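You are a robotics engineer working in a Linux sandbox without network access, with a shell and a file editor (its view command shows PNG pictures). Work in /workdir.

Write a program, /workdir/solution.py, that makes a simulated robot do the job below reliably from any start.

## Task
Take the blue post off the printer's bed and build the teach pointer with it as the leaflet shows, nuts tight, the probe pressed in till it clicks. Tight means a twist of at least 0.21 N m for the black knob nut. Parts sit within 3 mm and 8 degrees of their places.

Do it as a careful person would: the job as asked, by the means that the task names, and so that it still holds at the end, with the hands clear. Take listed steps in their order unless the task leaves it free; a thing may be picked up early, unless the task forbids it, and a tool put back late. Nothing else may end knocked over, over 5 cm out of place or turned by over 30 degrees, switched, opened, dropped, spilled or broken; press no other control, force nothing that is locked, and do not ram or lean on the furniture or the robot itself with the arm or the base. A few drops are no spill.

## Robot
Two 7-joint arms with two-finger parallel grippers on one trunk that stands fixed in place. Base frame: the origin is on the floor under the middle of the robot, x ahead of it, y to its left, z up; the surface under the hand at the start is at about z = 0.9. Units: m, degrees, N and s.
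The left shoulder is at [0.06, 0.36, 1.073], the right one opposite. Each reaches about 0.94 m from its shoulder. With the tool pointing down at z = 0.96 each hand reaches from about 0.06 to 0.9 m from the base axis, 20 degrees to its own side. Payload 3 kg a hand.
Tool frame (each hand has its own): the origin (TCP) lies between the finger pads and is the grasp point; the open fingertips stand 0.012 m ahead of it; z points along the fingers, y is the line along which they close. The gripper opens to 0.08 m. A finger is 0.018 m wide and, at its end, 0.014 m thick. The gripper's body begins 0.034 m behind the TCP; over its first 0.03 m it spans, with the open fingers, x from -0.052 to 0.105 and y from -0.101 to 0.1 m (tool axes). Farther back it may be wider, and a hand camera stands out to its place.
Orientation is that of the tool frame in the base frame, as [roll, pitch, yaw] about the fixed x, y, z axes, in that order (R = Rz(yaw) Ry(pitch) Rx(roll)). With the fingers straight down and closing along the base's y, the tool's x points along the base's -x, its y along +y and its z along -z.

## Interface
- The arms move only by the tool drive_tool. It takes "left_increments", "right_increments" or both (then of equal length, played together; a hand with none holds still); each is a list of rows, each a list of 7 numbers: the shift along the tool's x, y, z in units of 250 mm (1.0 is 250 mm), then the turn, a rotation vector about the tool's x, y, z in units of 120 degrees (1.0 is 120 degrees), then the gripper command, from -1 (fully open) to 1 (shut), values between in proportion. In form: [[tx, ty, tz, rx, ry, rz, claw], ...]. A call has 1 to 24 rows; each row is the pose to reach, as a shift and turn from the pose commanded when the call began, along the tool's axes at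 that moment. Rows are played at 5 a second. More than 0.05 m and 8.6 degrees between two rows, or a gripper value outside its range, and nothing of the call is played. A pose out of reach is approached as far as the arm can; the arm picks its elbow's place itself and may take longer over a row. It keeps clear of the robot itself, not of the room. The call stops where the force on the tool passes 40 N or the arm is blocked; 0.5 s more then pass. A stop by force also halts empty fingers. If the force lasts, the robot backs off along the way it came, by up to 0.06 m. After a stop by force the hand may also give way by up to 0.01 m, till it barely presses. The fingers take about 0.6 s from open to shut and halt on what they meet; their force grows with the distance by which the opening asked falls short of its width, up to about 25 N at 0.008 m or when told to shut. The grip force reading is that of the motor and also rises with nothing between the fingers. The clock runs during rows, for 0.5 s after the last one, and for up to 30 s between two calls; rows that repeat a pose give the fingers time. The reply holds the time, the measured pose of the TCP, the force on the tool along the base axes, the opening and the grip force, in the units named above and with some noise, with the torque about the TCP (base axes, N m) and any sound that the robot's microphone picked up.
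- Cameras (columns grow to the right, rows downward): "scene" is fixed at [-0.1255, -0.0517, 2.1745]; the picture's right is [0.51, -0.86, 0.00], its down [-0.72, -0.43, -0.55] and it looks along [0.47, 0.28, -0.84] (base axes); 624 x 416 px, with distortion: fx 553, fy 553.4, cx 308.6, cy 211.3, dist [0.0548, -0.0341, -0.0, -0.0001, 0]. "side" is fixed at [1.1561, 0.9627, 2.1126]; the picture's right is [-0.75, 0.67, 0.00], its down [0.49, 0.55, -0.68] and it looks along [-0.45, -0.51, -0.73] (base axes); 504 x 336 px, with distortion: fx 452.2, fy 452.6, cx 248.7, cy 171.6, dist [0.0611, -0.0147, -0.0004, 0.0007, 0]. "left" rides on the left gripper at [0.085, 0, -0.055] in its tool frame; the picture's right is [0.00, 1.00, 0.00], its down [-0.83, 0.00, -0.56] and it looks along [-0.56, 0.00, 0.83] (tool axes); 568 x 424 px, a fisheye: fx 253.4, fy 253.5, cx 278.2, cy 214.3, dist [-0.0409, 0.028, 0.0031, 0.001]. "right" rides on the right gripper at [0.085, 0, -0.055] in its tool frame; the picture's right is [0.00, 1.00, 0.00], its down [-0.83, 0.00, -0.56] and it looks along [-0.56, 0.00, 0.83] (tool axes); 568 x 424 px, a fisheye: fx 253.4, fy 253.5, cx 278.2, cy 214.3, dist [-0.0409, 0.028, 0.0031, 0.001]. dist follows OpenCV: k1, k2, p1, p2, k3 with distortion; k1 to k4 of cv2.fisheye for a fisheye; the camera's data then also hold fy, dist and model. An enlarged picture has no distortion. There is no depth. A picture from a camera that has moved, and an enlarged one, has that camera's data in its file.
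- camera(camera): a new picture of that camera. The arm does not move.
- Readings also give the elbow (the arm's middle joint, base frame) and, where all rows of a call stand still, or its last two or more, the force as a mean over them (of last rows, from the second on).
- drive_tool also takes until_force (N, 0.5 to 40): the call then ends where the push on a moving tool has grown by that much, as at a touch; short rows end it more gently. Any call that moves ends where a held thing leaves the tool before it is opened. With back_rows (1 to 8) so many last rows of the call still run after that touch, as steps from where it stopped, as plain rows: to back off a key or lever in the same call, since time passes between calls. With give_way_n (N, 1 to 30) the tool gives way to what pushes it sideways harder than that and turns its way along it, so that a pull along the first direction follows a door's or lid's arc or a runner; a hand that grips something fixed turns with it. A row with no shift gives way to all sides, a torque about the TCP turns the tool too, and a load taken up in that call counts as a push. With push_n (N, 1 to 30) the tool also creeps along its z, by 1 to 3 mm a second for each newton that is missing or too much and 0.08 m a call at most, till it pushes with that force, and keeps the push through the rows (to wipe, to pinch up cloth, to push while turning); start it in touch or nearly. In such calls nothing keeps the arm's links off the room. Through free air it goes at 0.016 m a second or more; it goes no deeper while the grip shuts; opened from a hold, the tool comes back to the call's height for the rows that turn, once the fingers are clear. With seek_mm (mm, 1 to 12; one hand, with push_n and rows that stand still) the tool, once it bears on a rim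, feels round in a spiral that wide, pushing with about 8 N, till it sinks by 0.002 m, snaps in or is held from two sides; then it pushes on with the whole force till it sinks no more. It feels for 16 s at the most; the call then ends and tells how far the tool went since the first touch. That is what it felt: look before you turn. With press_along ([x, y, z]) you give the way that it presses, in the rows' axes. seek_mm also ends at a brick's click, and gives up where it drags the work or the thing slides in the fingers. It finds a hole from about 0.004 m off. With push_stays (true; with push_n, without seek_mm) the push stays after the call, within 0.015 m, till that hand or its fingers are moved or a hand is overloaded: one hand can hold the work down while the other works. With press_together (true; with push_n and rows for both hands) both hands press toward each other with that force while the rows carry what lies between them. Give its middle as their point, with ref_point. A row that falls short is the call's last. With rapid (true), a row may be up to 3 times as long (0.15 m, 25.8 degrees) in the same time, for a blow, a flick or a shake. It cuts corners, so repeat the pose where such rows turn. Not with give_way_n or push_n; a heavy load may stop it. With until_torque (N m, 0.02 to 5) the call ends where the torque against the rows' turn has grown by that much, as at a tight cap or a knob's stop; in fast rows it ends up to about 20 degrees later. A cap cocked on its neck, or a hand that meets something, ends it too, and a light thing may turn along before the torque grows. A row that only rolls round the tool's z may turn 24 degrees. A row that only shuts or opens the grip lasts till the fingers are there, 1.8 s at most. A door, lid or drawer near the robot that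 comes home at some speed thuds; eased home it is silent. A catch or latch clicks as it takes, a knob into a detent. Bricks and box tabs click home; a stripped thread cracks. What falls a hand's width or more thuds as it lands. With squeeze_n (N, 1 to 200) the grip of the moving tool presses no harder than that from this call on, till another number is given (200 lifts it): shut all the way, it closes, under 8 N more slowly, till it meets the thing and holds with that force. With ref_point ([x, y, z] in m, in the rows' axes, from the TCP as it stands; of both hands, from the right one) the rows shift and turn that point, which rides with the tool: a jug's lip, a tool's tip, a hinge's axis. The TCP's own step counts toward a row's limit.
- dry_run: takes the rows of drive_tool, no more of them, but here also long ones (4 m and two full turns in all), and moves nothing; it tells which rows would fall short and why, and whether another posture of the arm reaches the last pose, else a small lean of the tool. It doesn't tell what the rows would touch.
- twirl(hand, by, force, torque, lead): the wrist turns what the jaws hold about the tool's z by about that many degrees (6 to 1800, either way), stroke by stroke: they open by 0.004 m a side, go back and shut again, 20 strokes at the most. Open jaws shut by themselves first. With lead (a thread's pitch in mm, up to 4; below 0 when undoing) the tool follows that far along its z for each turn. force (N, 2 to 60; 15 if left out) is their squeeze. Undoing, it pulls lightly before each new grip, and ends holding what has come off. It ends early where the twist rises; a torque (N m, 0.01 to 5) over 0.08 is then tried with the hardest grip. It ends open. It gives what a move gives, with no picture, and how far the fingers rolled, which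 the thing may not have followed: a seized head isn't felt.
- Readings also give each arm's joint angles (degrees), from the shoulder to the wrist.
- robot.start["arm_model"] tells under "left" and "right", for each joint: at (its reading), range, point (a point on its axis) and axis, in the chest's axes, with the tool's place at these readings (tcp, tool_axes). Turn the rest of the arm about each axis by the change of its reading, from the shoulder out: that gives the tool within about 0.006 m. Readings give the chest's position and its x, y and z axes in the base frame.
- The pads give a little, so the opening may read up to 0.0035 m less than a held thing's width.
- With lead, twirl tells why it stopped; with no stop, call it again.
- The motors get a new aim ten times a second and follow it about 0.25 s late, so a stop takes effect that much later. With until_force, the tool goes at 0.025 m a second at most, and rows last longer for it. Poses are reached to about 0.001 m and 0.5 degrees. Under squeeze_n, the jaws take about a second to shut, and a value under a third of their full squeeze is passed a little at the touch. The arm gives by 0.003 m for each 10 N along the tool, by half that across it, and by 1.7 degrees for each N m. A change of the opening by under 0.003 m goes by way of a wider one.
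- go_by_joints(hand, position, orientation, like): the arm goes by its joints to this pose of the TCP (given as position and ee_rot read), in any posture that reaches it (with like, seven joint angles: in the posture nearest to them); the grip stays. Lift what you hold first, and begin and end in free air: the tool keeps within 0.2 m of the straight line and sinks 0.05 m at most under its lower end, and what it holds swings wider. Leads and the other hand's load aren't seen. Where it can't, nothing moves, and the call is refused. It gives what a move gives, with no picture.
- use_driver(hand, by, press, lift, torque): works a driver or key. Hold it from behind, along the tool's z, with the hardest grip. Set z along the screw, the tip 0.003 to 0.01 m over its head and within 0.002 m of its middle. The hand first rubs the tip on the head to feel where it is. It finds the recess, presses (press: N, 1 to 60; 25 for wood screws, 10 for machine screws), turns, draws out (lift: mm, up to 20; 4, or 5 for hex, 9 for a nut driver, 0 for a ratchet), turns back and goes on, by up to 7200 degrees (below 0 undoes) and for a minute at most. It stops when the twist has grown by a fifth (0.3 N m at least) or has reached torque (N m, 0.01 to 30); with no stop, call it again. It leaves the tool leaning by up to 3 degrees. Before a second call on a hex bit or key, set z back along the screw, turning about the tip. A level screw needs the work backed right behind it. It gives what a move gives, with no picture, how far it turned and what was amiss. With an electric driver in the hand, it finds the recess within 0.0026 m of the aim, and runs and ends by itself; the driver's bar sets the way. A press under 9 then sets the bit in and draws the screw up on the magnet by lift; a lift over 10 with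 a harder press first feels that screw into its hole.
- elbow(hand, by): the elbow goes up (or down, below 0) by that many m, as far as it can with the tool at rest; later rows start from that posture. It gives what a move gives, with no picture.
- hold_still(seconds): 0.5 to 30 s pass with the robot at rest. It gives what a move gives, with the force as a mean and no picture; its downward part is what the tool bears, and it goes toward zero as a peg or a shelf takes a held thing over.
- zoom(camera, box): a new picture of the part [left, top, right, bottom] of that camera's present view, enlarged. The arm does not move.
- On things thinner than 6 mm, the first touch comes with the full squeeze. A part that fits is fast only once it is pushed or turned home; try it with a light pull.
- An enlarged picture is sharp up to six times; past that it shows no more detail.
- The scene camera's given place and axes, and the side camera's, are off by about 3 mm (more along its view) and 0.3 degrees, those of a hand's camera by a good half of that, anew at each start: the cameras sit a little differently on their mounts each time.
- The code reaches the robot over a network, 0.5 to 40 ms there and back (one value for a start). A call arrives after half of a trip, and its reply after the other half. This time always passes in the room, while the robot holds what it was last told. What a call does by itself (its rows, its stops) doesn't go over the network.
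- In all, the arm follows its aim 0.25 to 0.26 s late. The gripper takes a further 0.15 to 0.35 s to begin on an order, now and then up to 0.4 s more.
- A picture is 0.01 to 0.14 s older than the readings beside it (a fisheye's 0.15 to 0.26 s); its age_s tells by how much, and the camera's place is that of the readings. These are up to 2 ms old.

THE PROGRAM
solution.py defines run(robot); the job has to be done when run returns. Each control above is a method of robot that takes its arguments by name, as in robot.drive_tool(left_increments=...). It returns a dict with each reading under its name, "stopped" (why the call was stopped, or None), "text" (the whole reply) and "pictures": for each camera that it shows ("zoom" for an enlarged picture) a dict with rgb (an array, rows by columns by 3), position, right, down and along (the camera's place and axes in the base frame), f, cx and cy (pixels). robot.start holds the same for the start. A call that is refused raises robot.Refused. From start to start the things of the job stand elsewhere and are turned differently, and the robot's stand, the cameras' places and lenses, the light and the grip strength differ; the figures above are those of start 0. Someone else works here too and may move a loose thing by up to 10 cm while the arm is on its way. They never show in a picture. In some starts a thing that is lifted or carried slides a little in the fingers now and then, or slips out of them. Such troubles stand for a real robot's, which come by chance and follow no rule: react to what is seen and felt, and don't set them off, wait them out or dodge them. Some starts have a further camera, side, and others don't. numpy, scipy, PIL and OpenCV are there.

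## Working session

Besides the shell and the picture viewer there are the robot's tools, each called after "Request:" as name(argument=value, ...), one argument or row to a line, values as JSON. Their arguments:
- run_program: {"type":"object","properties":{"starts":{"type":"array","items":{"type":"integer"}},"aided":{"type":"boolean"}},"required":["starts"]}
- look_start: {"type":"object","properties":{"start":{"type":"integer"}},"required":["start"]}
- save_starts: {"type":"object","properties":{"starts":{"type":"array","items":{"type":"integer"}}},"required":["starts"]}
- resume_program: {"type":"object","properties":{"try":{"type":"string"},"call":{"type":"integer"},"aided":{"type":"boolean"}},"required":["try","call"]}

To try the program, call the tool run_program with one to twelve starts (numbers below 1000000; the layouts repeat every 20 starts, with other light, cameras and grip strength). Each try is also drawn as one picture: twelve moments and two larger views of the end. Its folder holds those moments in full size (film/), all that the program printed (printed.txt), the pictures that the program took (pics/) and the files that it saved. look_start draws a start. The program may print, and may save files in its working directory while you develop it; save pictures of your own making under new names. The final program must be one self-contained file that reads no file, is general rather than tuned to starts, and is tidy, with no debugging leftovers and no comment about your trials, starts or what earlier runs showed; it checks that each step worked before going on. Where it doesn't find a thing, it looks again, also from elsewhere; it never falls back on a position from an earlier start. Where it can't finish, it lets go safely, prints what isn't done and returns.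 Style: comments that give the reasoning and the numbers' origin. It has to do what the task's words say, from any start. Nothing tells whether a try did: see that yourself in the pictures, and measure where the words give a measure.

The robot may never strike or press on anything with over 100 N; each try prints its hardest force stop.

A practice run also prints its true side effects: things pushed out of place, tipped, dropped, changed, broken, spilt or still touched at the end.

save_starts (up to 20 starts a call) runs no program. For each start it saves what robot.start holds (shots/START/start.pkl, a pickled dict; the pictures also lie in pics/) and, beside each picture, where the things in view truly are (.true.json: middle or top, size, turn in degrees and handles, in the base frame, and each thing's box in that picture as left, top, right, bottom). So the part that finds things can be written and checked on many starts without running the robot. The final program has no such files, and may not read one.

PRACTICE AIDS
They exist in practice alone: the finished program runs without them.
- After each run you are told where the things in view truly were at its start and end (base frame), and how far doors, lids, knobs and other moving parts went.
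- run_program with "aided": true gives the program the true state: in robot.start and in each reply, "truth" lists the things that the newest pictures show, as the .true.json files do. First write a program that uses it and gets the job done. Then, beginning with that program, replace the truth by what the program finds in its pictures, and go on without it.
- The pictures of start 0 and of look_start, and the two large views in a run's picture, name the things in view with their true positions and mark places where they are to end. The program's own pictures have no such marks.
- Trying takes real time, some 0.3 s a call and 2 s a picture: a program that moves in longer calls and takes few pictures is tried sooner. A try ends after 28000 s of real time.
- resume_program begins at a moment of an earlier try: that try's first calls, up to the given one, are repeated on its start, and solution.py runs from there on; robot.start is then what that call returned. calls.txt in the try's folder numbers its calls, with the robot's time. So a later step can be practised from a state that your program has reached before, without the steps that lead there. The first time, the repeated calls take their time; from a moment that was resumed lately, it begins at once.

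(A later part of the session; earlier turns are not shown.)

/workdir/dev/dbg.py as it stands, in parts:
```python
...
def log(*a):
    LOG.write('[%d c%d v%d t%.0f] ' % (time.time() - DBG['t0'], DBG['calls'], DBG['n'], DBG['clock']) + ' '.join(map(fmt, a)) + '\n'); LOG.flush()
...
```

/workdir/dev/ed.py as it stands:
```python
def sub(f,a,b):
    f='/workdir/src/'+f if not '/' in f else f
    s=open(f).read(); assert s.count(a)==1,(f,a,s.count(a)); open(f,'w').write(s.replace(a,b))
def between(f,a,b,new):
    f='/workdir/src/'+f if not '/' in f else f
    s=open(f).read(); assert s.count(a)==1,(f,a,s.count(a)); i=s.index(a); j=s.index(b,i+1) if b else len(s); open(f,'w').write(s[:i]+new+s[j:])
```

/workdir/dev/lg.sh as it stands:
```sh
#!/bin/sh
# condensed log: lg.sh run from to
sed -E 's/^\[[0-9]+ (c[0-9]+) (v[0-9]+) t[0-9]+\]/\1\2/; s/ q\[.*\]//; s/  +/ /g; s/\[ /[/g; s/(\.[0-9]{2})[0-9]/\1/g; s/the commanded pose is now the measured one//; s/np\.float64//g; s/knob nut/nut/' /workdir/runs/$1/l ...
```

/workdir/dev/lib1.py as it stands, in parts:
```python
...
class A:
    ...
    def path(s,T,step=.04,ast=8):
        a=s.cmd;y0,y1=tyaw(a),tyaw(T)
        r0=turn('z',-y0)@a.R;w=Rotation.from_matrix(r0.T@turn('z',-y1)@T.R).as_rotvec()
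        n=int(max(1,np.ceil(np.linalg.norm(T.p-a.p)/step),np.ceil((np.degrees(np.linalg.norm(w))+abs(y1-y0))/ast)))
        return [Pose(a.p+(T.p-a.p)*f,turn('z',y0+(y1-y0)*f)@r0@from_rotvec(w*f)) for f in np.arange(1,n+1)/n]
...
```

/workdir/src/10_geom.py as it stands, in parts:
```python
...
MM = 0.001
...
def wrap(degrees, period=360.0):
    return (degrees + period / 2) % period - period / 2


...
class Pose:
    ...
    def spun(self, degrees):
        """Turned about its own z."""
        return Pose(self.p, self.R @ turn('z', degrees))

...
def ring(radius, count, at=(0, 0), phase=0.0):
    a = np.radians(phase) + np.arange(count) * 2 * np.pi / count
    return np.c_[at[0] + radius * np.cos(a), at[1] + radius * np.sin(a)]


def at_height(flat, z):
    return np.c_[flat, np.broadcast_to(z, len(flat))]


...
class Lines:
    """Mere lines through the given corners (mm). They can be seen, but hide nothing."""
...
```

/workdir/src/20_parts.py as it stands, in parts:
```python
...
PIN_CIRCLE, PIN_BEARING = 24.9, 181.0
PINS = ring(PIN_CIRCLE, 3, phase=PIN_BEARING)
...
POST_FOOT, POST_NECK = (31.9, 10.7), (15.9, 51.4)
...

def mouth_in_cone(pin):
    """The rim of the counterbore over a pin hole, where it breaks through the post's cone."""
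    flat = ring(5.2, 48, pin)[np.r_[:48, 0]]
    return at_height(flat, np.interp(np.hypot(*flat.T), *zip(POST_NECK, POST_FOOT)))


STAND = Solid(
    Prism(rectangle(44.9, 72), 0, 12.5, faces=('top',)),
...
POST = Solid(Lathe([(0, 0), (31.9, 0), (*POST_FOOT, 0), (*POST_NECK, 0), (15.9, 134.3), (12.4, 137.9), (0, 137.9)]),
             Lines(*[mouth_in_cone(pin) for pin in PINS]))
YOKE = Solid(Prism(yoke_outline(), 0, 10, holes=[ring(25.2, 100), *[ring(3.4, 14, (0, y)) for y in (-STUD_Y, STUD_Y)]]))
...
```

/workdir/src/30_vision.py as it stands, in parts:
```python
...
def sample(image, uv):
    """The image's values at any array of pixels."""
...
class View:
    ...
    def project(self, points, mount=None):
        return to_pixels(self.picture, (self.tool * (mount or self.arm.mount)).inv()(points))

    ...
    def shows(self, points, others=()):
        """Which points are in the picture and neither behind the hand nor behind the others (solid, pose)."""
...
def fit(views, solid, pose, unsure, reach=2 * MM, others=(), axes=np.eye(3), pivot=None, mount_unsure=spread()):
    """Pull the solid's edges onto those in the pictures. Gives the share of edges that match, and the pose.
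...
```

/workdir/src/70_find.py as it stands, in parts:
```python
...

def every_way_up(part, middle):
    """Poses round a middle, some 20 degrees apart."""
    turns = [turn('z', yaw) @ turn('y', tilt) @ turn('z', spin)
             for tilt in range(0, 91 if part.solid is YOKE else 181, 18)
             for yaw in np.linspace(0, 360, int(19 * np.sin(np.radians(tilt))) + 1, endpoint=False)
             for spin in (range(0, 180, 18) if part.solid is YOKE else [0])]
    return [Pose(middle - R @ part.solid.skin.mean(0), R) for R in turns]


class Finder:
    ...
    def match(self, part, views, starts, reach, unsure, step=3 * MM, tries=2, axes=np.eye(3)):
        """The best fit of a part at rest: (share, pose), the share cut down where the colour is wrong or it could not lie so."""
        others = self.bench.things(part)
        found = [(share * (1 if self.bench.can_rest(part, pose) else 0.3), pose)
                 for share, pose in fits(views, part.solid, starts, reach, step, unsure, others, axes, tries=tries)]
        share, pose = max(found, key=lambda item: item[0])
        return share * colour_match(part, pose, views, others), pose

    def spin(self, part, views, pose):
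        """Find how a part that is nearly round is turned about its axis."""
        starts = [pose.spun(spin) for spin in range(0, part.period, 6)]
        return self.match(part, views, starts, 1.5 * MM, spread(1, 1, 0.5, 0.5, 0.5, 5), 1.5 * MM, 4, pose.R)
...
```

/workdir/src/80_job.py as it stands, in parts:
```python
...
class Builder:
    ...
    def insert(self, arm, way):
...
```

View /tmp/m.png

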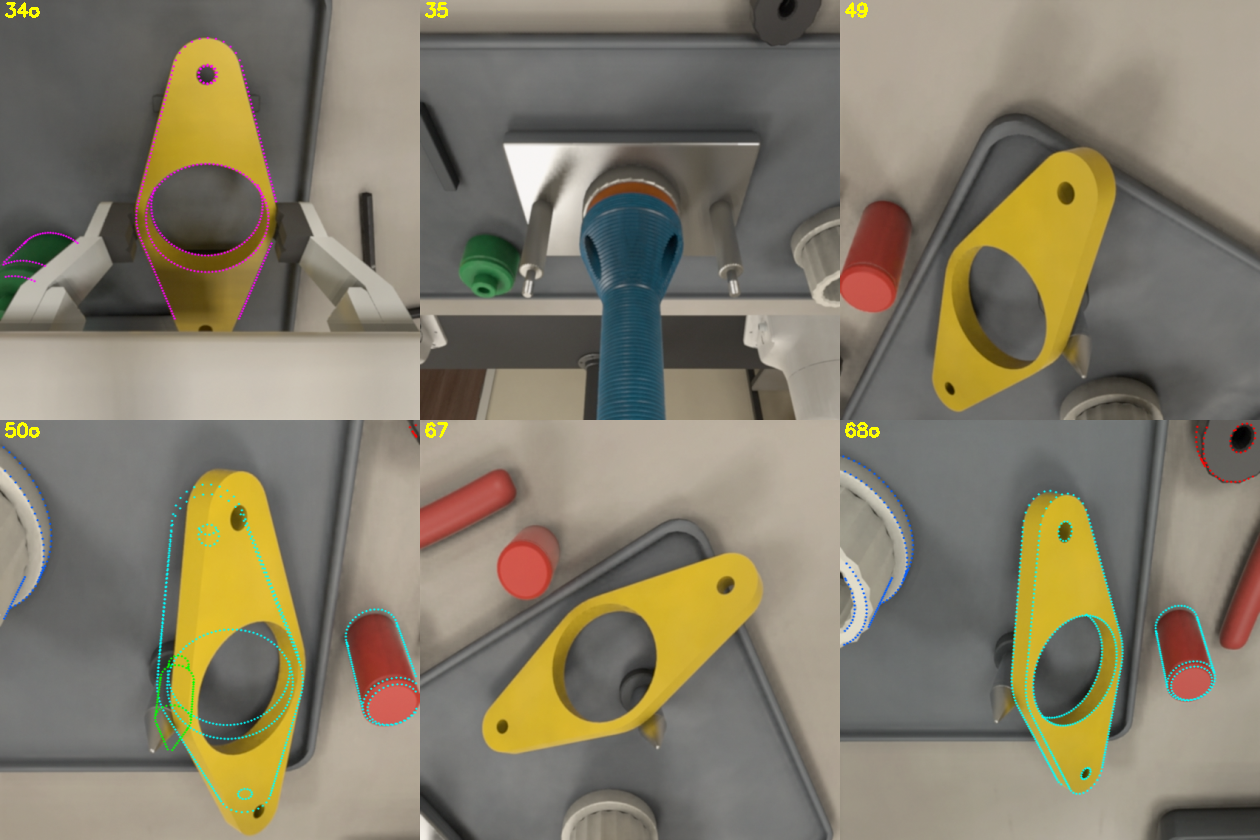

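```bash
cd /workdir; sh dev/lg.sh 040_start101 12 22; echo; sh dev/lg.sh 040_start101 82 100; echo; sh dev/lg.sh 040_start100 18 24; grep -h "refused\|did not get" -B1 runs/040_start10[01]/log.txt | cut -c1-220; echo; sh dev/lg.sh 040_start113 55 72; echo; sh dev/lg.sh 040_start103 102 114; for r in runs/040_*; do tail -1 $r/log.txt; done
```

```text
c40v15 stock nut 0.52 (-95.8 -231.6 0.0 y0.0 t0.0)
c48v17 measured nut 0.70 (-95.9 -232.1 -0.4 y0.0 t0.4)
c56v19 measured cap 0.87 (-55.2 110.1 -1.0 y-0.0 t0.4)
c59v20 bed 0.80 (350.0 7.7 -4.0 y-0.2 t0.0) 0.72 (366.9 28.4 84.7 y0.0 t0.0)
c62v21 bed 0.74 (350.2 7.3 -4.0 y0.1 t0.0) 0.67 (367.2 28.4 84.5 y0.0 t0.0)
c62v21 pick blue post False r c6.5 (360 28 202) yaw-2 lean68
c62v21 PRINT Trouble: the right hand is hemmed in at [0.67 0.01 1.12]
c62v21 pick blue post False r c7.5 (360 28 202) yaw-2 lean68
c62v21 PRINT Trouble: the right hand is hemmed in at [0.67 0.01 1.12]
c62v21 pick blue post False l c6.9 (363 27 161) yaw13 lean57
c71v22 hover blue post 0.55 (368.6 29.2 84.9 y102.0 t1.8) [1.23 0.84 0.34]

c403v62 PRINT A nut is tightened to 0.28 N m.
c411v64 stand 0.55 (-0.6 1.6 0.0 y1.1 t0.0)
c414v65 seated nut 0.85 (-0.9 57.8 77.6 y-9.1 t0.0)
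c414v65 pick nut True l c3.5 (-96 -228 23) yaw105 lean-33
c420v65 PRINT Trouble: the left arm did not get to [0.25 -0.22 0.96]: None
c429v67 stand 0.61 (0.2 -0.3 0.0 y1.0 t0.0)
c432v68 seated nut 0.76 (-0.8 58.3 78.1 y-9.1 t0.1)
c432v68 pick nut True l c4.5 (-96 -228 23) yaw105 lean-33
c434v68 PRINT Trouble: the left arm did not get to [0.25 -0.22 0.96]: None
c443v70 stand 0.59 (-0.3 -0.0 0.0 y1.0 t0.0)
c446v71 seated nut 0.76 (-0.5 58.3 78.0 y-9.1 t0.1)
c462v79 stock nut 0.23 (-94.7 -233.4 0.0 y0.0 t0.0)
c470v81 measured nut 0.52 (-95.3 -233.5 -1.0 y-0.3 t3.6)
c470v81 pick nut True l c4.8 (-95 -233 23) yaw75 lean-33
c476v82 hover nut 0.73 (-94.4 -233.6 0.0 y-0.3 t0.0) [0.22 0.02 0. ]
c483v83 in hand nut 0.68 (-94.9 -233.9 18.6 y-0.3 t1.1) [0.22 -0.19 2.02 1.05 -0.41 -0.01]
c483v83 put nut True l c1.5 (2 -59 99) yaw-29 lean-34
c489v84 in hand nut 0.77 (1.8 -59.1 93.6 y-103.9 t1.1) [0.03 -0.07 -0.39 -1.04 0.18 0. ]
c489v84 seat 0.87 (348.8 -17.9 904.0 y0.9 t0.0)

c67v22 hover blue post 0.70 (369.5 37.7 84.0 y96.4 t0.4) [0.66 0.33 0.13]
c74v23 in hand blue post 0.66 (369.0 37.8 99.0 y96.8 t0.5) [0.27 0.49 0.25 0.06 0.17 0.38]
c74v23 put blue post False r c2.7 (-47 -181 118) yaw135 lean68
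c77v23 PRINT Trouble: the right arm refused: it found no way there; nothing moved
c77v23 put blue post False r c2.7 (-56 -219 118) yaw150 lean68
c83v24 in hand blue post 0.73 (-64.9 -215.1 24.7 y-120.3 t0.5) [0.03 -0.08 0.15 0.07 -0.31 -0.28]
c85v24 set down True [0.01 0.17 -0.05]
[286 c74 v23 t134] put blue post False r c2.7 (-47 -181 118) yaw135 lean68 q[26, -11, -1, 146, 61, 87, -138]
[312 c77 v23 t145] PRINT Trouble: the right arm refused: it found no way there; nothing moved
--
[1381 c414 v65 t776] pick knob nut True l c3.5 (-96 -228 23) yaw105 lean-33 q[64, 12, 8, 135, 2, 0, -185]
[1396 c420 v65 t795] PRINT Trouble: the left arm did not get to [ 0.25 -0.22  0.96]: None
--
[1420 c432 v68 t816] pick knob nut True l c4.5 (-96 -228 23) yaw105 lean-33 q[64, 12, 8, 135, 2, 0, -185]
[1427 c434 v68 t826] PRINT Trouble: the left arm did not get to [ 0.25 -0.22  0.96]: None

c206v41 in hand nut 0.67 (-66.0 166.1 13.5 y45.0 t0.6) [-1.84 2.56 -0.32 0.4 0.46 0.08]
c206v41 put nut True l c1.7 (-4 61 99) yaw-30 lean20
c211v42 in hand nut 0.67 (0.6 58.8 94.1 y-150.5 t0.1) [0.17 -0.29 0.03 0.14 0.03 0. ]
c211v42 seat 0.71 (499.7 -20.2 904.0 y-0.2 t0.0)
c213v42 lowered nut 5.64 [1.3 0.2 0.2]
c214v42 nut turned [-7.9 1.6 3.1] None
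c216v42 pull True [1. 0.6 -0.3] [-2.6 3. 0.9]
c220v43 seated nut 0.67 (-0.1 58.7 82.7 y109.5 t0.3)
c220v43 strokes l c1.7 (-2 62 98) yaw-60 lean33
c223v44 hover nut 0.48 (1.5 59.0 83.2 y109.5 t0.0) [1.34 0.33 -0.01]
c289v44 PRINT A nut is tightened to 0.00 N m.
c289v44 PRINT Trouble: the nut has not got tight
c299v46 stand 0.55 (2.9 8.2 0.0 y-1.3 t0.0)
c302v47 seated yoke 0.87 (-0.4 0.6 67.2 y-1.3 t0.3)
c305v48 seated nut 0.81 (1.2 58.6 79.0 y109.5 t0.0)
c305v48 strokes l c1.9 (-2 61 98) yaw-31 lean33
c309v49 hover nut 0.62 (1.8 57.2 79.1 y109.5 t0.0) [0.51 -1.42 0.07]
c341v49 home [0.32 0.27 0.31] [-3.1 -1.3 0.8] 22.10

c543v64 lowered collar -0.67 [0.3 0.4 0. ]
c547v65 seated collar 0.72 (0.4 0.2 77.8 y-105.8 t0.1)
c547v65 pick cap True r c1.8 (-43 118 15) yaw75 lean0
c558v66 hover cap 0.02 (-50.7 125.4 0.0 y0.0 t0.0) [-7.62 7.77 0. ]
c558v66 PRINT Trouble: the cap is not where it was
c567v68 stand 0.63 (-0.3 0.1 0.0 y-0.7 t0.0)
c570v69 seated collar 0.67 (1.0 -0.1 78.3 y-105.9 t0.4)
c576v71 measured cap 0.19 (-62.3 163.8 -6.6 y119.9 t1.2)
c602v81 measured cap 0.87 (-60.7 166.5 -0.9 y0.0 t0.4)
c602v81 pick cap True r c1.3 (-61 166 15) yaw-180 lean0
c606v82 hover cap 0.93 (-60.1 166.0 0.0 y0.0 t0.0) [0.43 -0.37 0. ]
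c613v83 in hand cap 0.85 (-61.2 165.7 14.6 y0.0 t0.5) [-0.39 -0.03 -0.03 0.08 0.49 -0. ]
c613v83 put cap True r c0.8 (0 -0 166) yaw134 lean-0
[2548 c755 v94 t1440] END
[2474 c767 v109 t1451] END
[1208 c418 v115 t743] END
[2261 c696 v96 t1284] END
[2000 c615 v76 t1131] END
[2567 c848 v88 t1364] END
[2108 c641 v79 t1141] END
[1987 c615 v70 t1108] END
[2048 c646 v84 t1189] END
[2181 c627 v81 t1189] END
[2092 c618 v80 t1114] END
[4173 c839 v208 t2086] END
```

```bash
cd /workdir; cat src/35_kin.py; cat dev/plan_test.py; cat dev/res.py; cat dev/mk.sh
```

```text
# ---------------------------------------------------------------- an arm's joints

LINK_RADIUS = 0.065


class Chain:
    """The seven joints as robot.start describes them. Works on many postures at once (radians)."""

    # Kept from the ends of each joint's range; more where the elbow stretches or the wrist folds back.
    MARGINS = np.radians([(5, 5, 5, 16, 5, 5, 5), (-5, -5, -5, -5, -5, -44, -5)])
    SEEDS = np.radians([(0, 0, swivel, 110, twist, 70, 0) for swivel, twist in [(0, 0), (0, 70), (0, -70), (40, 0), (-40, 0)]])

    def __init__(self, start, side):
        model = start['arm_model'][side]
        chest = Pose(start['chest position'], np.array(start['chest axes']).T)
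        self.zero = np.radians(model['at'])
        self.low, self.high = np.radians(model['range']).T + self.MARGINS
        self.points, self.axes = chest(model['point']), unit(np.array(model['axis']) @ chest.R.T)
        self.hand = np.sign(self.axes[0, 2])            # the arms mirror each other: -1 on the left
        self.tool = chest * Pose(model['tcp'], Rotation.from_matrix(np.array(model['tool_axes']).T).as_matrix())

    def forward(self, q):
        """For postures q (n x 7): each joint's point and axis, and the tool's place and axes."""
        R, shift = np.tile(np.eye(3), (len(q), 1, 1)), np.zeros((len(q), 3))
        points, axes = [], []
        for point, axis, angle in zip(self.points, self.axes, (q - self.zero).T):
            points.append(R @ point + shift)
            axes.append(R @ axis)
            cross = np.cross(np.eye(3), axis)
            R = R @ (np.eye(3) + np.multiply.outer(np.sin(angle), cross) + np.multiply.outer(1 - np.cos(angle), cross @ cross))
            shift = points[-1] - R @ point
        return np.stack(points, 1), np.stack(axes, 1), R @ self.tool.p + shift, R @ self.tool.R

    def solve(self, q, tools, rounds=10, swivel=None):
        """Postures near q for the tool poses, and which of them get there. The spare freedom leans toward swivel."""
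        p, R = np.array([tool.p for tool in tools]), np.array([tool.R for tool in tools])
        q = np.broadcast_to(q, (len(p), 7))
        for i in range(rounds):
            points, axes, tcp, frame = self.forward(q)
            error = np.c_[p - tcp, 0.3 * Rotation.from_matrix(R @ frame.transpose(0, 2, 1)).as_rotvec()]
            J = np.concatenate([np.cross(axes, tcp[:, None] - points), 0.3 * axes], 2).transpose(0, 2, 1)
            pull = np.zeros_like(q)
            if swivel is not None and i < rounds - 5:
                pull[:, 2] = 0.6 * (swivel - q[:, 2])
            damped = J @ J.transpose(0, 2, 1) + 1e-4 * np.eye(6)
            step = pull + (J.transpose(0, 2, 1) @ np.linalg.solve(damped, error[..., None] - J @ pull[..., None]))[..., 0]
            q = np.clip(q + step / np.maximum(1, np.abs(step).max(1, keepdims=True) / 0.4), self.low, self.high)
        return q, np.linalg.norm(error, axis=1) < 1.5 * MM

    def postures(self, tools):
        """For each tool pose in turn, one posture from each seed, and which of them get there."""
        q = np.tile(self.SEEDS, (len(tools), 1))
        tools = [tool for tool in tools for _ in self.SEEDS]
        swivel = q[:, 2].copy()
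        bearing = np.radians([heading(tool.backed(0.2).p - self.points[0]) for tool in tools])
        q[:, 0] = np.clip(self.hand * bearing - swivel, self.low[0], self.high[0])
        # The last joint takes up the turn about its own axis beforehand, within its range.
        _, axes, _, frame = self.forward(q)
        left = Rotation.from_matrix(np.array([tool.R for tool in tools]) @ frame.transpose(0, 2, 1)).as_quat()
        middle = (self.low[6] + self.high[6]) / 2
        q[:, 6] = middle + wrap(2 * np.arctan2((left[:, :3] * axes[:, 6]).sum(1), left[:, 3]) - middle, 2 * np.pi)
        return self.solve(q, tools, 18, swivel)

    def drawn_in(self, q, share):
        """The posture moved by that share toward one with the hand high up and close to the shoulder, fingers down."""
        return q + share * (np.r_[q[0], np.radians([-35, 0, 105, 0, 110]), q[6]] - q)

    def strain(self, q):
        """A cost for postures: 1 for each joint at its margin, fading out 35 degrees from it, and a little for twists."""
        slack = np.minimum(q - self.low, self.high - q) / np.radians(35)
        return (np.maximum(1 - slack, 0) ** 2).sum(1) + 0.15 * (q[:, [2, 4]] ** 2).sum(1)

    def link_middles(self, q):
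        """Middles of balls of LINK_RADIUS that cover the elbow, the wrist, and the forearm, which curves inward."""
        points, axes, _, _ = self.forward(q)
        ahead, inward = self.hand * axes[:, 4], self.hand * axes[:, 5]
        forearm = [(0.36, 0), (0.29, 0), (0.22, 0.01), (0.15, 0.055), (0.07, 0.07), (0, 0.07), (0, 0)]
        return np.stack([points[:, 3] + 0.05 * axes[:, 3], points[:, 3] - 0.05 * axes[:, 3],
                         *[points[:, 4] - back * ahead + aside * inward for back, aside in forearm]], 1)
exec(open('/workdir/dev/off.py').read())
NAMES={'pin adapter':'pin adapter','blue post':'blue printed part','yoke':'clamp yoke','knob nut':'black knob nut','collar':'grip collar','cap':'nose cap','probe':'steel probe','guard':'tip guard'}
def world(n):
    r=FakeRobot(n); C=Crew(r); B=C.bench; T=truths(n)
    st=np.array(T['clamp yoke'][0]['centre'][:2])-[.035,.16]
    B.stand=upright([*st,.904]); B.tray=upright([st[0]-.01,st[1],.9]); B.leaflet=upright([st[0]-.005,st[1]+.295,.9])
    key=np.array(T['print key'][0]['centre'][:2]) if 'print key' in T else st+[.254,-.243]
    B.bed=upright([key[0]+.096,key[1]+.243,.9])
    used={}
    for p in B.parts:
        l=T.get(NAMES[p.name],[]); k=used.get(p.name,0); used[p.name]=k+1
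        if k<len(l):
            t=l[k]; p.pose=p.resting(np.array([*t['centre'][:2],t['foot_top_z'][0]]),t['yaw']+90,t['tilt'])
    for a in C.arms:
        q,ok=a.chain.postures([C.waiting_place(a)]); setarm(a,q[0],.08)
    return r,C,B,st
def desc(way,st):
    t=way.stops[1][0]; return f"{way.arm.side[0]} c{way.cost:.1f} ({(t.p[0]-st[0])*1000:.0f},{(t.p[1]-st[1])*1000:.0f},{(t.p[2]-.904)*1000:.0f}) yaw{wrap(heading(t.R[:,1])-90):.0f} lean{np.degrees(np.arctan2(t.R[2,0],-t.R[2,2]))*-1:.0f}"
NOTES=[]
def fake_travel(C,way):
    arm=way.arm
    if C.working and C.working.arm is not arm: C.park()
    C.working=way; t=time.time()
    try:
        out,qs,bi=Space(C.bench,arm).route(way)
        NOTES.append(('d' if np.abs(qs[1]-qs[2]).max()<1e-6 else 'T')+(f'{time.time()-t:.0f}s' if time.time()-t>1.5 else ''))
    except Trouble as e:
        S=Space(C.bench,arm); load=arm.held(arm.load.solid.sparse_skin) if arm.load else None
        NOTES.append('NOROUTE '+str(e))
    setarm(arm,way.posture,way.stops[0][1])
Crew.travel=fake_travel
def follow(way):
    q=way.arm.chain.solve(way.posture,[way.stops[-1][0]])[0][0]; setarm(way.arm,q,way.stops[-1][1])
def step(C,P,part,goals,st,verbose=True):
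    t=time.time(); NOTES.clear()
    for k,goal in enumerate(goals):
        pick=P.choose_pick(part,goal)
        if pick:
            arm=pick.arm; C.travel(pick); follow(pick)
            held=pick.stops[1][0].inv()*part.pose
            arm.load,arm.held,part.pose=part,held,None
            place=P.place_way(Space(P.bench,pick.arm,part),part,goal,held,pick.stops[2][1],(0,) if goal.is_seat else part.spins)
            if not place: print('   NOPLACE',part.name,desc(pick,st)); arm.load=None; return None
            C.travel(place); arm.load=None; follow(place)
            if verbose: print(f'   {part.name:12s} g{k} {desc(pick,st)} -> {desc(place,st)} {time.time()-t:.1f}s',*NOTES)
            part.pose=place.stops[1][0]*held
            return goal
    print('   FAIL',part.name,((part.pose.p[:2]-st)*1000).round(),round(part.pose.tilt),f'{time.time()-t:.1f}s')
if __name__=='__main__':
  for n in map(int,sys.argv[1:]):
    r,C,B,st=world(n); P=Planner(B,C.arms); print(n,st)
    step(C,P,B.parts[1],P.rest_goals(B.parts[1],0),st)
    for part in B.parts:
        for i in range(4):
            if not part.pose: print('   no truth',part.name); break
            g=step(C,P,part,itertools.chain([P.seat_goal(part)],P.rest_goals(part,part.pose.tilt)),st)
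            if not g:
                t=time.time(); o=next(P.in_the_way(part),None); print('   room',o and o.name,round(time.time()-t))
                if o and step(C,P,o,P.rest_goals(o,o.pose.tilt),st): continue
            if not g or g.is_seat: break
        if part.pose:
          seat=min(B.seats(part),key=lambda s:np.linalg.norm(s.p-part.pose.p)); part.pose=seat; B.built.append(part)
          if part.solid is NUT:
            t=time.time(); w=P.stroke_way(part,seat); NOTES.clear()
            if w: C.travel(w); follow(w)
            print('     stroke',w and desc(w,st),w and round(np.degrees(np.linalg.norm(w.stops[1][0].step_to(w.stops[2][0])[3:]))),f'{time.time()-t:.1f}s',*NOTES)
    sys.stdout.flush()


# ---- resuming: rebuild the program's knowledge from an earlier try's pickles
def restore(robot, run, k, claw=None):
    import glob
    n = int(run.split('start')[1]) % 20
    now, spy = robot.start, Spy(robot)
    spy.start = pickle.load(open(f'/workdir/shots/{n}/start.pkl', 'rb'))
    b = Builder(spy); B = b.bench
    ds = [pickle.load(open(f'/workdir/runs/{run}/v{i:03d}.pkl', 'rb')) for i in range(1, k + 1)]
    d = ds[-1]
    B.tray, B.stand, B.leaflet, B.bed = [p and Pose(*p) for p in d['bench']]
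    for p, x in zip(B.parts, d['parts']):
        p.pose = x and Pose(*x); p.doubtful = not x
    for a in b.crew.arms:
        a.reply = now; a.aim = a.pose
        own = [x for x in ds if x['side'] == a.side]
        a.mount = Pose(*own[-1]['mount'])
        a.claw = 1 - 2 * a.opening / WIDEST
        if a.side == d['side']:
            b.crew.working = Way(0, a, [(a.aim, a.opening)], a.joints); arm = a
            if d['load'] is not None:
                a.load, a.held, a.width, a.claw = B.parts[d['load']], Pose(*d['held']), a.opening + MM, 1.0
    return b, arm
def truth(name):
    return [(np.round((np.array(t['centre']) - DBG['b'].stand.p) * 1000), t['yaw'], t['tilt']) for t in DBG['truth'] if name in t['name']]
def guarded(f):
    def run(robot):
        try: f(robot)
        except Exception:
            import traceback; log(traceback.format_exc()); _print(traceback.format_exc()[-900:])
    return run
#!/bin/bash
cd /workdir; cat src/*.py dev/dbg.py $@ > solution.py; (cd /tmp; python3 -c "exec(open('/workdir/solution.py').read())"); python3 -m pyflakes solution.py 2>/dev/null
```

```bash
cd /workdir; grep -h "lowered\|sought" runs/03[0-9]_*/log.txt runs/040_*/log.txt | grep -v "nut\|probe" | sed -E 's/^\[[^]]*\] //' | awk '{n=$2; i=3; if($2=="pin"||$2=="blue"){i=4}; if ($1=="sought" || $i>2.3) print substr($0,1,110)}' | grep -v "blue post \(9\|10\)\." | head -60; grep -h "lowered" runs/03[0-9]_*/log.txt runs/040_*/log.txt | grep -v "nut\|probe" | wc -l
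```

```text
lowered yoke 8.917 [ 0.   2.5 -0.4]
sought yoke -0.565 [ 0.2 -0.6  0.2] stopped in row 2 (right hand): it sank and bears again, or is held from tw
lowered yoke 2.743 [ 0.1 11.  -0.9]
lowered pin adapter 5.960 [-0.3 -0.4 -0.1]
sought pin adapter -0.249 [ 0.   0.2 -0.1] stopped in row 2 (right hand): it sank and bears again, or is held 
lowered yoke 16.067 [-0.9  1.2  0.1]
sought yoke 0.748 [1.  1.1 0.6] stopped in row 2 (left hand): it sank and bears again, or is held from two sid
lowered yoke 15.954 [ 0.2  0.4 -0.4]
sought yoke 0.770 [ 0.   0.4 -0.7] stopped in row 2 (right hand): it sank and bears again, or is held from two
lowered pin adapter 5.322 [-0.1  0.7  0.6]
sought pin adapter -0.397 [-0.7 -0.8  1.5] stopped in row 2 (right hand): it sank and bears again, or is held 
lowered yoke 16.348 [0.2 0.3 0.4]
sought yoke -0.685 [0.6 0.4 0.6] stopped in row 2 (right hand): it sank and bears again, or is held from two s
lowered off [-0.17  0.01  0.04] F [ 0.5 -0.3  0.8] T -0.020 w 26.6 19.900 stopped in row 8 (right hand): the f
lowered gap 6.23 xy [2.77 1.11] off [ 0.27  1.11 -0.02] F [-0.6 -0.2  1.1] T -0.020 stopped in row 9 (right ha
lowered gap 5.64 xy [-0.8  -0.04] off [-0.75  1.85 -0.03] F [ 1.3  2.8 -0.6] T 0.050 stopped in row 8 (right h
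lowered gap 7.83 xy [-4.44  0.09] off [-1.86  0.05 -0.05] F [0.  0.4 0.5] T 0.000 stopped in row 11 (right han
lowered gap 7.18 xy [0.79 0.09] off [-0.41  0.09 -0.03] F [-0.1  0.5  1. ] T 0.000 stopped in row 7 (right han
lowered gap 7.17 xy [0.33 1.43] off [ 0.41 -1.07 -0.08] F [ 0.2 -0.3  0. ] T -0.010 stopped in row 9 (right ha
lowered gap 5.35 xy [0.73 0.45] off [ 0.79  0.44 -0.09] F [ 0.2  1.9 -1.2] T 0.030 stopped in row 10 (right ha
lowered gap 5.95 xy [2.09 0.87] off [-0.31  0.92  0.05] F [-3.   1.9 -0.2] T -0.010 stopped in row 9 (right ha
sought gap 5.67 xy [-3.71  1.87] off [0. 0. 0.] F [-1.  -0.1  0.6] T -0.020 stopped in row 2 (right hand): it 
lowered gap 7.57 xy [ 0.84 -2.67] off [0.89 0.37 0.06] F [-0.9  0.4  0.4] T 0.010 stopped in row 9 (right hand
sought gap 6.99 xy [-1.42  0.12] off [0. 0. 0.] F [-0.1 -2.2  1.3] T 0.010 stopped in row 2 (right hand): it s
lowered gap 5.19 xy [0.35 0.23] off [ 0.47  0.2  -0.08] F [ 0.4  1.9 -1.5] T -0.020 stopped in row 10 (right h
lowered pin adapter 6.001 [-0.4 -0.6  0. ]
sought pin adapter -0.310 [ 0.  -0.2  2. ] stopped in row 2 (right hand): it sank and bears again, or is held 
lowered yoke 15.718 [-0.4 -0.1 -0.7]
lowered pin adapter 6.061 [-0.2 -0.4  0.6]
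sought pin adapter -0.140 [ -0.5 -15.6   9. ] None
lowered pin adapter 5.031 [ 0.1  0.7 -1. ]
sought pin adapter -0.389 [  0.2 -11.5   7.5] None
lowered yoke 8.010 [ 0.8  3.  -0.3]
sought yoke -7.977 [0.5 0.3 0. ] stopped in row 2 (left hand): it sank and bears again, or is held from two si
lowered pin adapter 6.960 [ 0.2 -0.9  0.9]
sought pin adapter -0.101 [ 0.5 -0.6  0.5] stopped in row 2 (right hand): it sank and bears again, or is held 
lowered yoke 10.808 [ 0.5 -9.3 -2.5]
lowered yoke 13.077 [-0.1  0.1  1. ]
sought yoke -2.798 [-0.7 -0.7  1. ] stopped in row 2 (right hand): it sank and bears again, or is held from tw
159
```

```bash
cd /workdir; cat > /tmp/e.py <<'EOF'
import sys; sys.path.insert(0,'dev')
from ed import *
sub('src/70_find.py', '''def every_way_up(''', '''def spin_of_post(pose, views, others):
    """By how many degrees the post is turned from that pose, if clearly so.

    The mouths of its pin holes have too few edges to stand out from the printed layers, but they are dark spots
    on the cone, 24 degrees wide. The darkness is lopsided by up to 6 degrees, as the light falls.
    """
    def mean(values, first, last):
        return np.mean([np.roll(values, -k) for k in range(first, last + 1)], 0)

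    circles = pose(np.array([on_cone(ring(PIN_CIRCLE + off, 360, phase=PIN_BEARING)) for off in (0, -2.5, 2.5)]) * MM)
    spots = np.zeros(120)
    for view in views:
        light = np.log(sample(view.hsv, view.project(circles))[..., 2] + 0.01).mean(0)
        darker = np.minimum(mean(light, -21, -15), mean(light, 15, 21)) - mean(light, -7, 7)
        shown = mean(view.shows(circles[0], [(POST, pose), *others]), -21, 21) == 1
        spots += (np.maximum(darker, 0) * shown).reshape(3, 120).sum(0)
    spin = wrap(int(spots.argmax()), 120)
    return spin if spots.max() > 0.25 and abs(spin) > 6 else 0


def every_way_up(''')
sub('src/70_find.py', '''        share, pose = max(found, key=lambda item: item[0])
        return share * colour''', '''        share, pose = max(found, key=lambda item: item[0])
        spin = part.solid is POST and spin_of_post(pose, views, others)
        if spin:
            log('respun', spin)
            pose = fit(views, POST, pose.spun(spin), unsure, 2 * MM, others, axes)[1]
        return share * colour''')
between('src/20_parts.py', 'def mouth_in_cone', 'STAND = Solid', '''def on_cone(flat):
    """The points of the post's cone that lie over these."""
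    return at_height(flat, np.interp(np.hypot(*flat.T), *zip(POST_NECK, POST_FOOT)))


''')
sub('src/20_parts.py', "Lines(*[mouth_in_cone(pin) for pin in PINS]))", "Lines(*[on_cone(ring(5.2, 48, pin)[np.r_[:48, 0]]) for pin in PINS]))    # the mouths of its pin holes")
EOF
cat dev/ed.py; python /tmp/e.py; grep -n "on_cone" -A3 src/20_parts.py | head -30
```

```text
def sub(f,a,b):
    f='/workdir/src/'+f if not '/' in f else f
    s=open(f).read(); assert s.count(a)==1,(f,a,s.count(a)); open(f,'w').write(s.replace(a,b))
def between(f,a,b,new):
    f='/workdir/src/'+f if not '/' in f else f
    s=open(f).read(); assert s.count(a)==1,(f,a,s.count(a)); i=s.index(a); j=s.index(b,i+1) if b else len(s); open(f,'w').write(s[:i]+new+s[j:])
31:def on_cone(flat):
32-    """The points of the post's cone that lie over these."""
33-    return at_height(flat, np.interp(np.hypot(*flat.T), *zip(POST_NECK, POST_FOOT)))
34-
--
46:             Lines(*[on_cone(ring(5.2, 48, pin)[np.r_[:48, 0]]) for pin in PINS]))    # the mouths of its pin holes
47-YOKE = Solid(Prism(yoke_outline(), 0, 10, holes=[ring(25.2, 100), *[ring(3.4, 14, (0, y)) for y in (-STUD_Y, STUD_Y)]]))
48-NUT = Solid(Lathe([(3, 0), (8.3, 0), (8.3, 8.3, 0), (13.8, 8.3), (13.8, 18.3, 0), (13.1, 18.9), (4.1, 18.9),
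49-                   (3, 17.9, 0)]))
```

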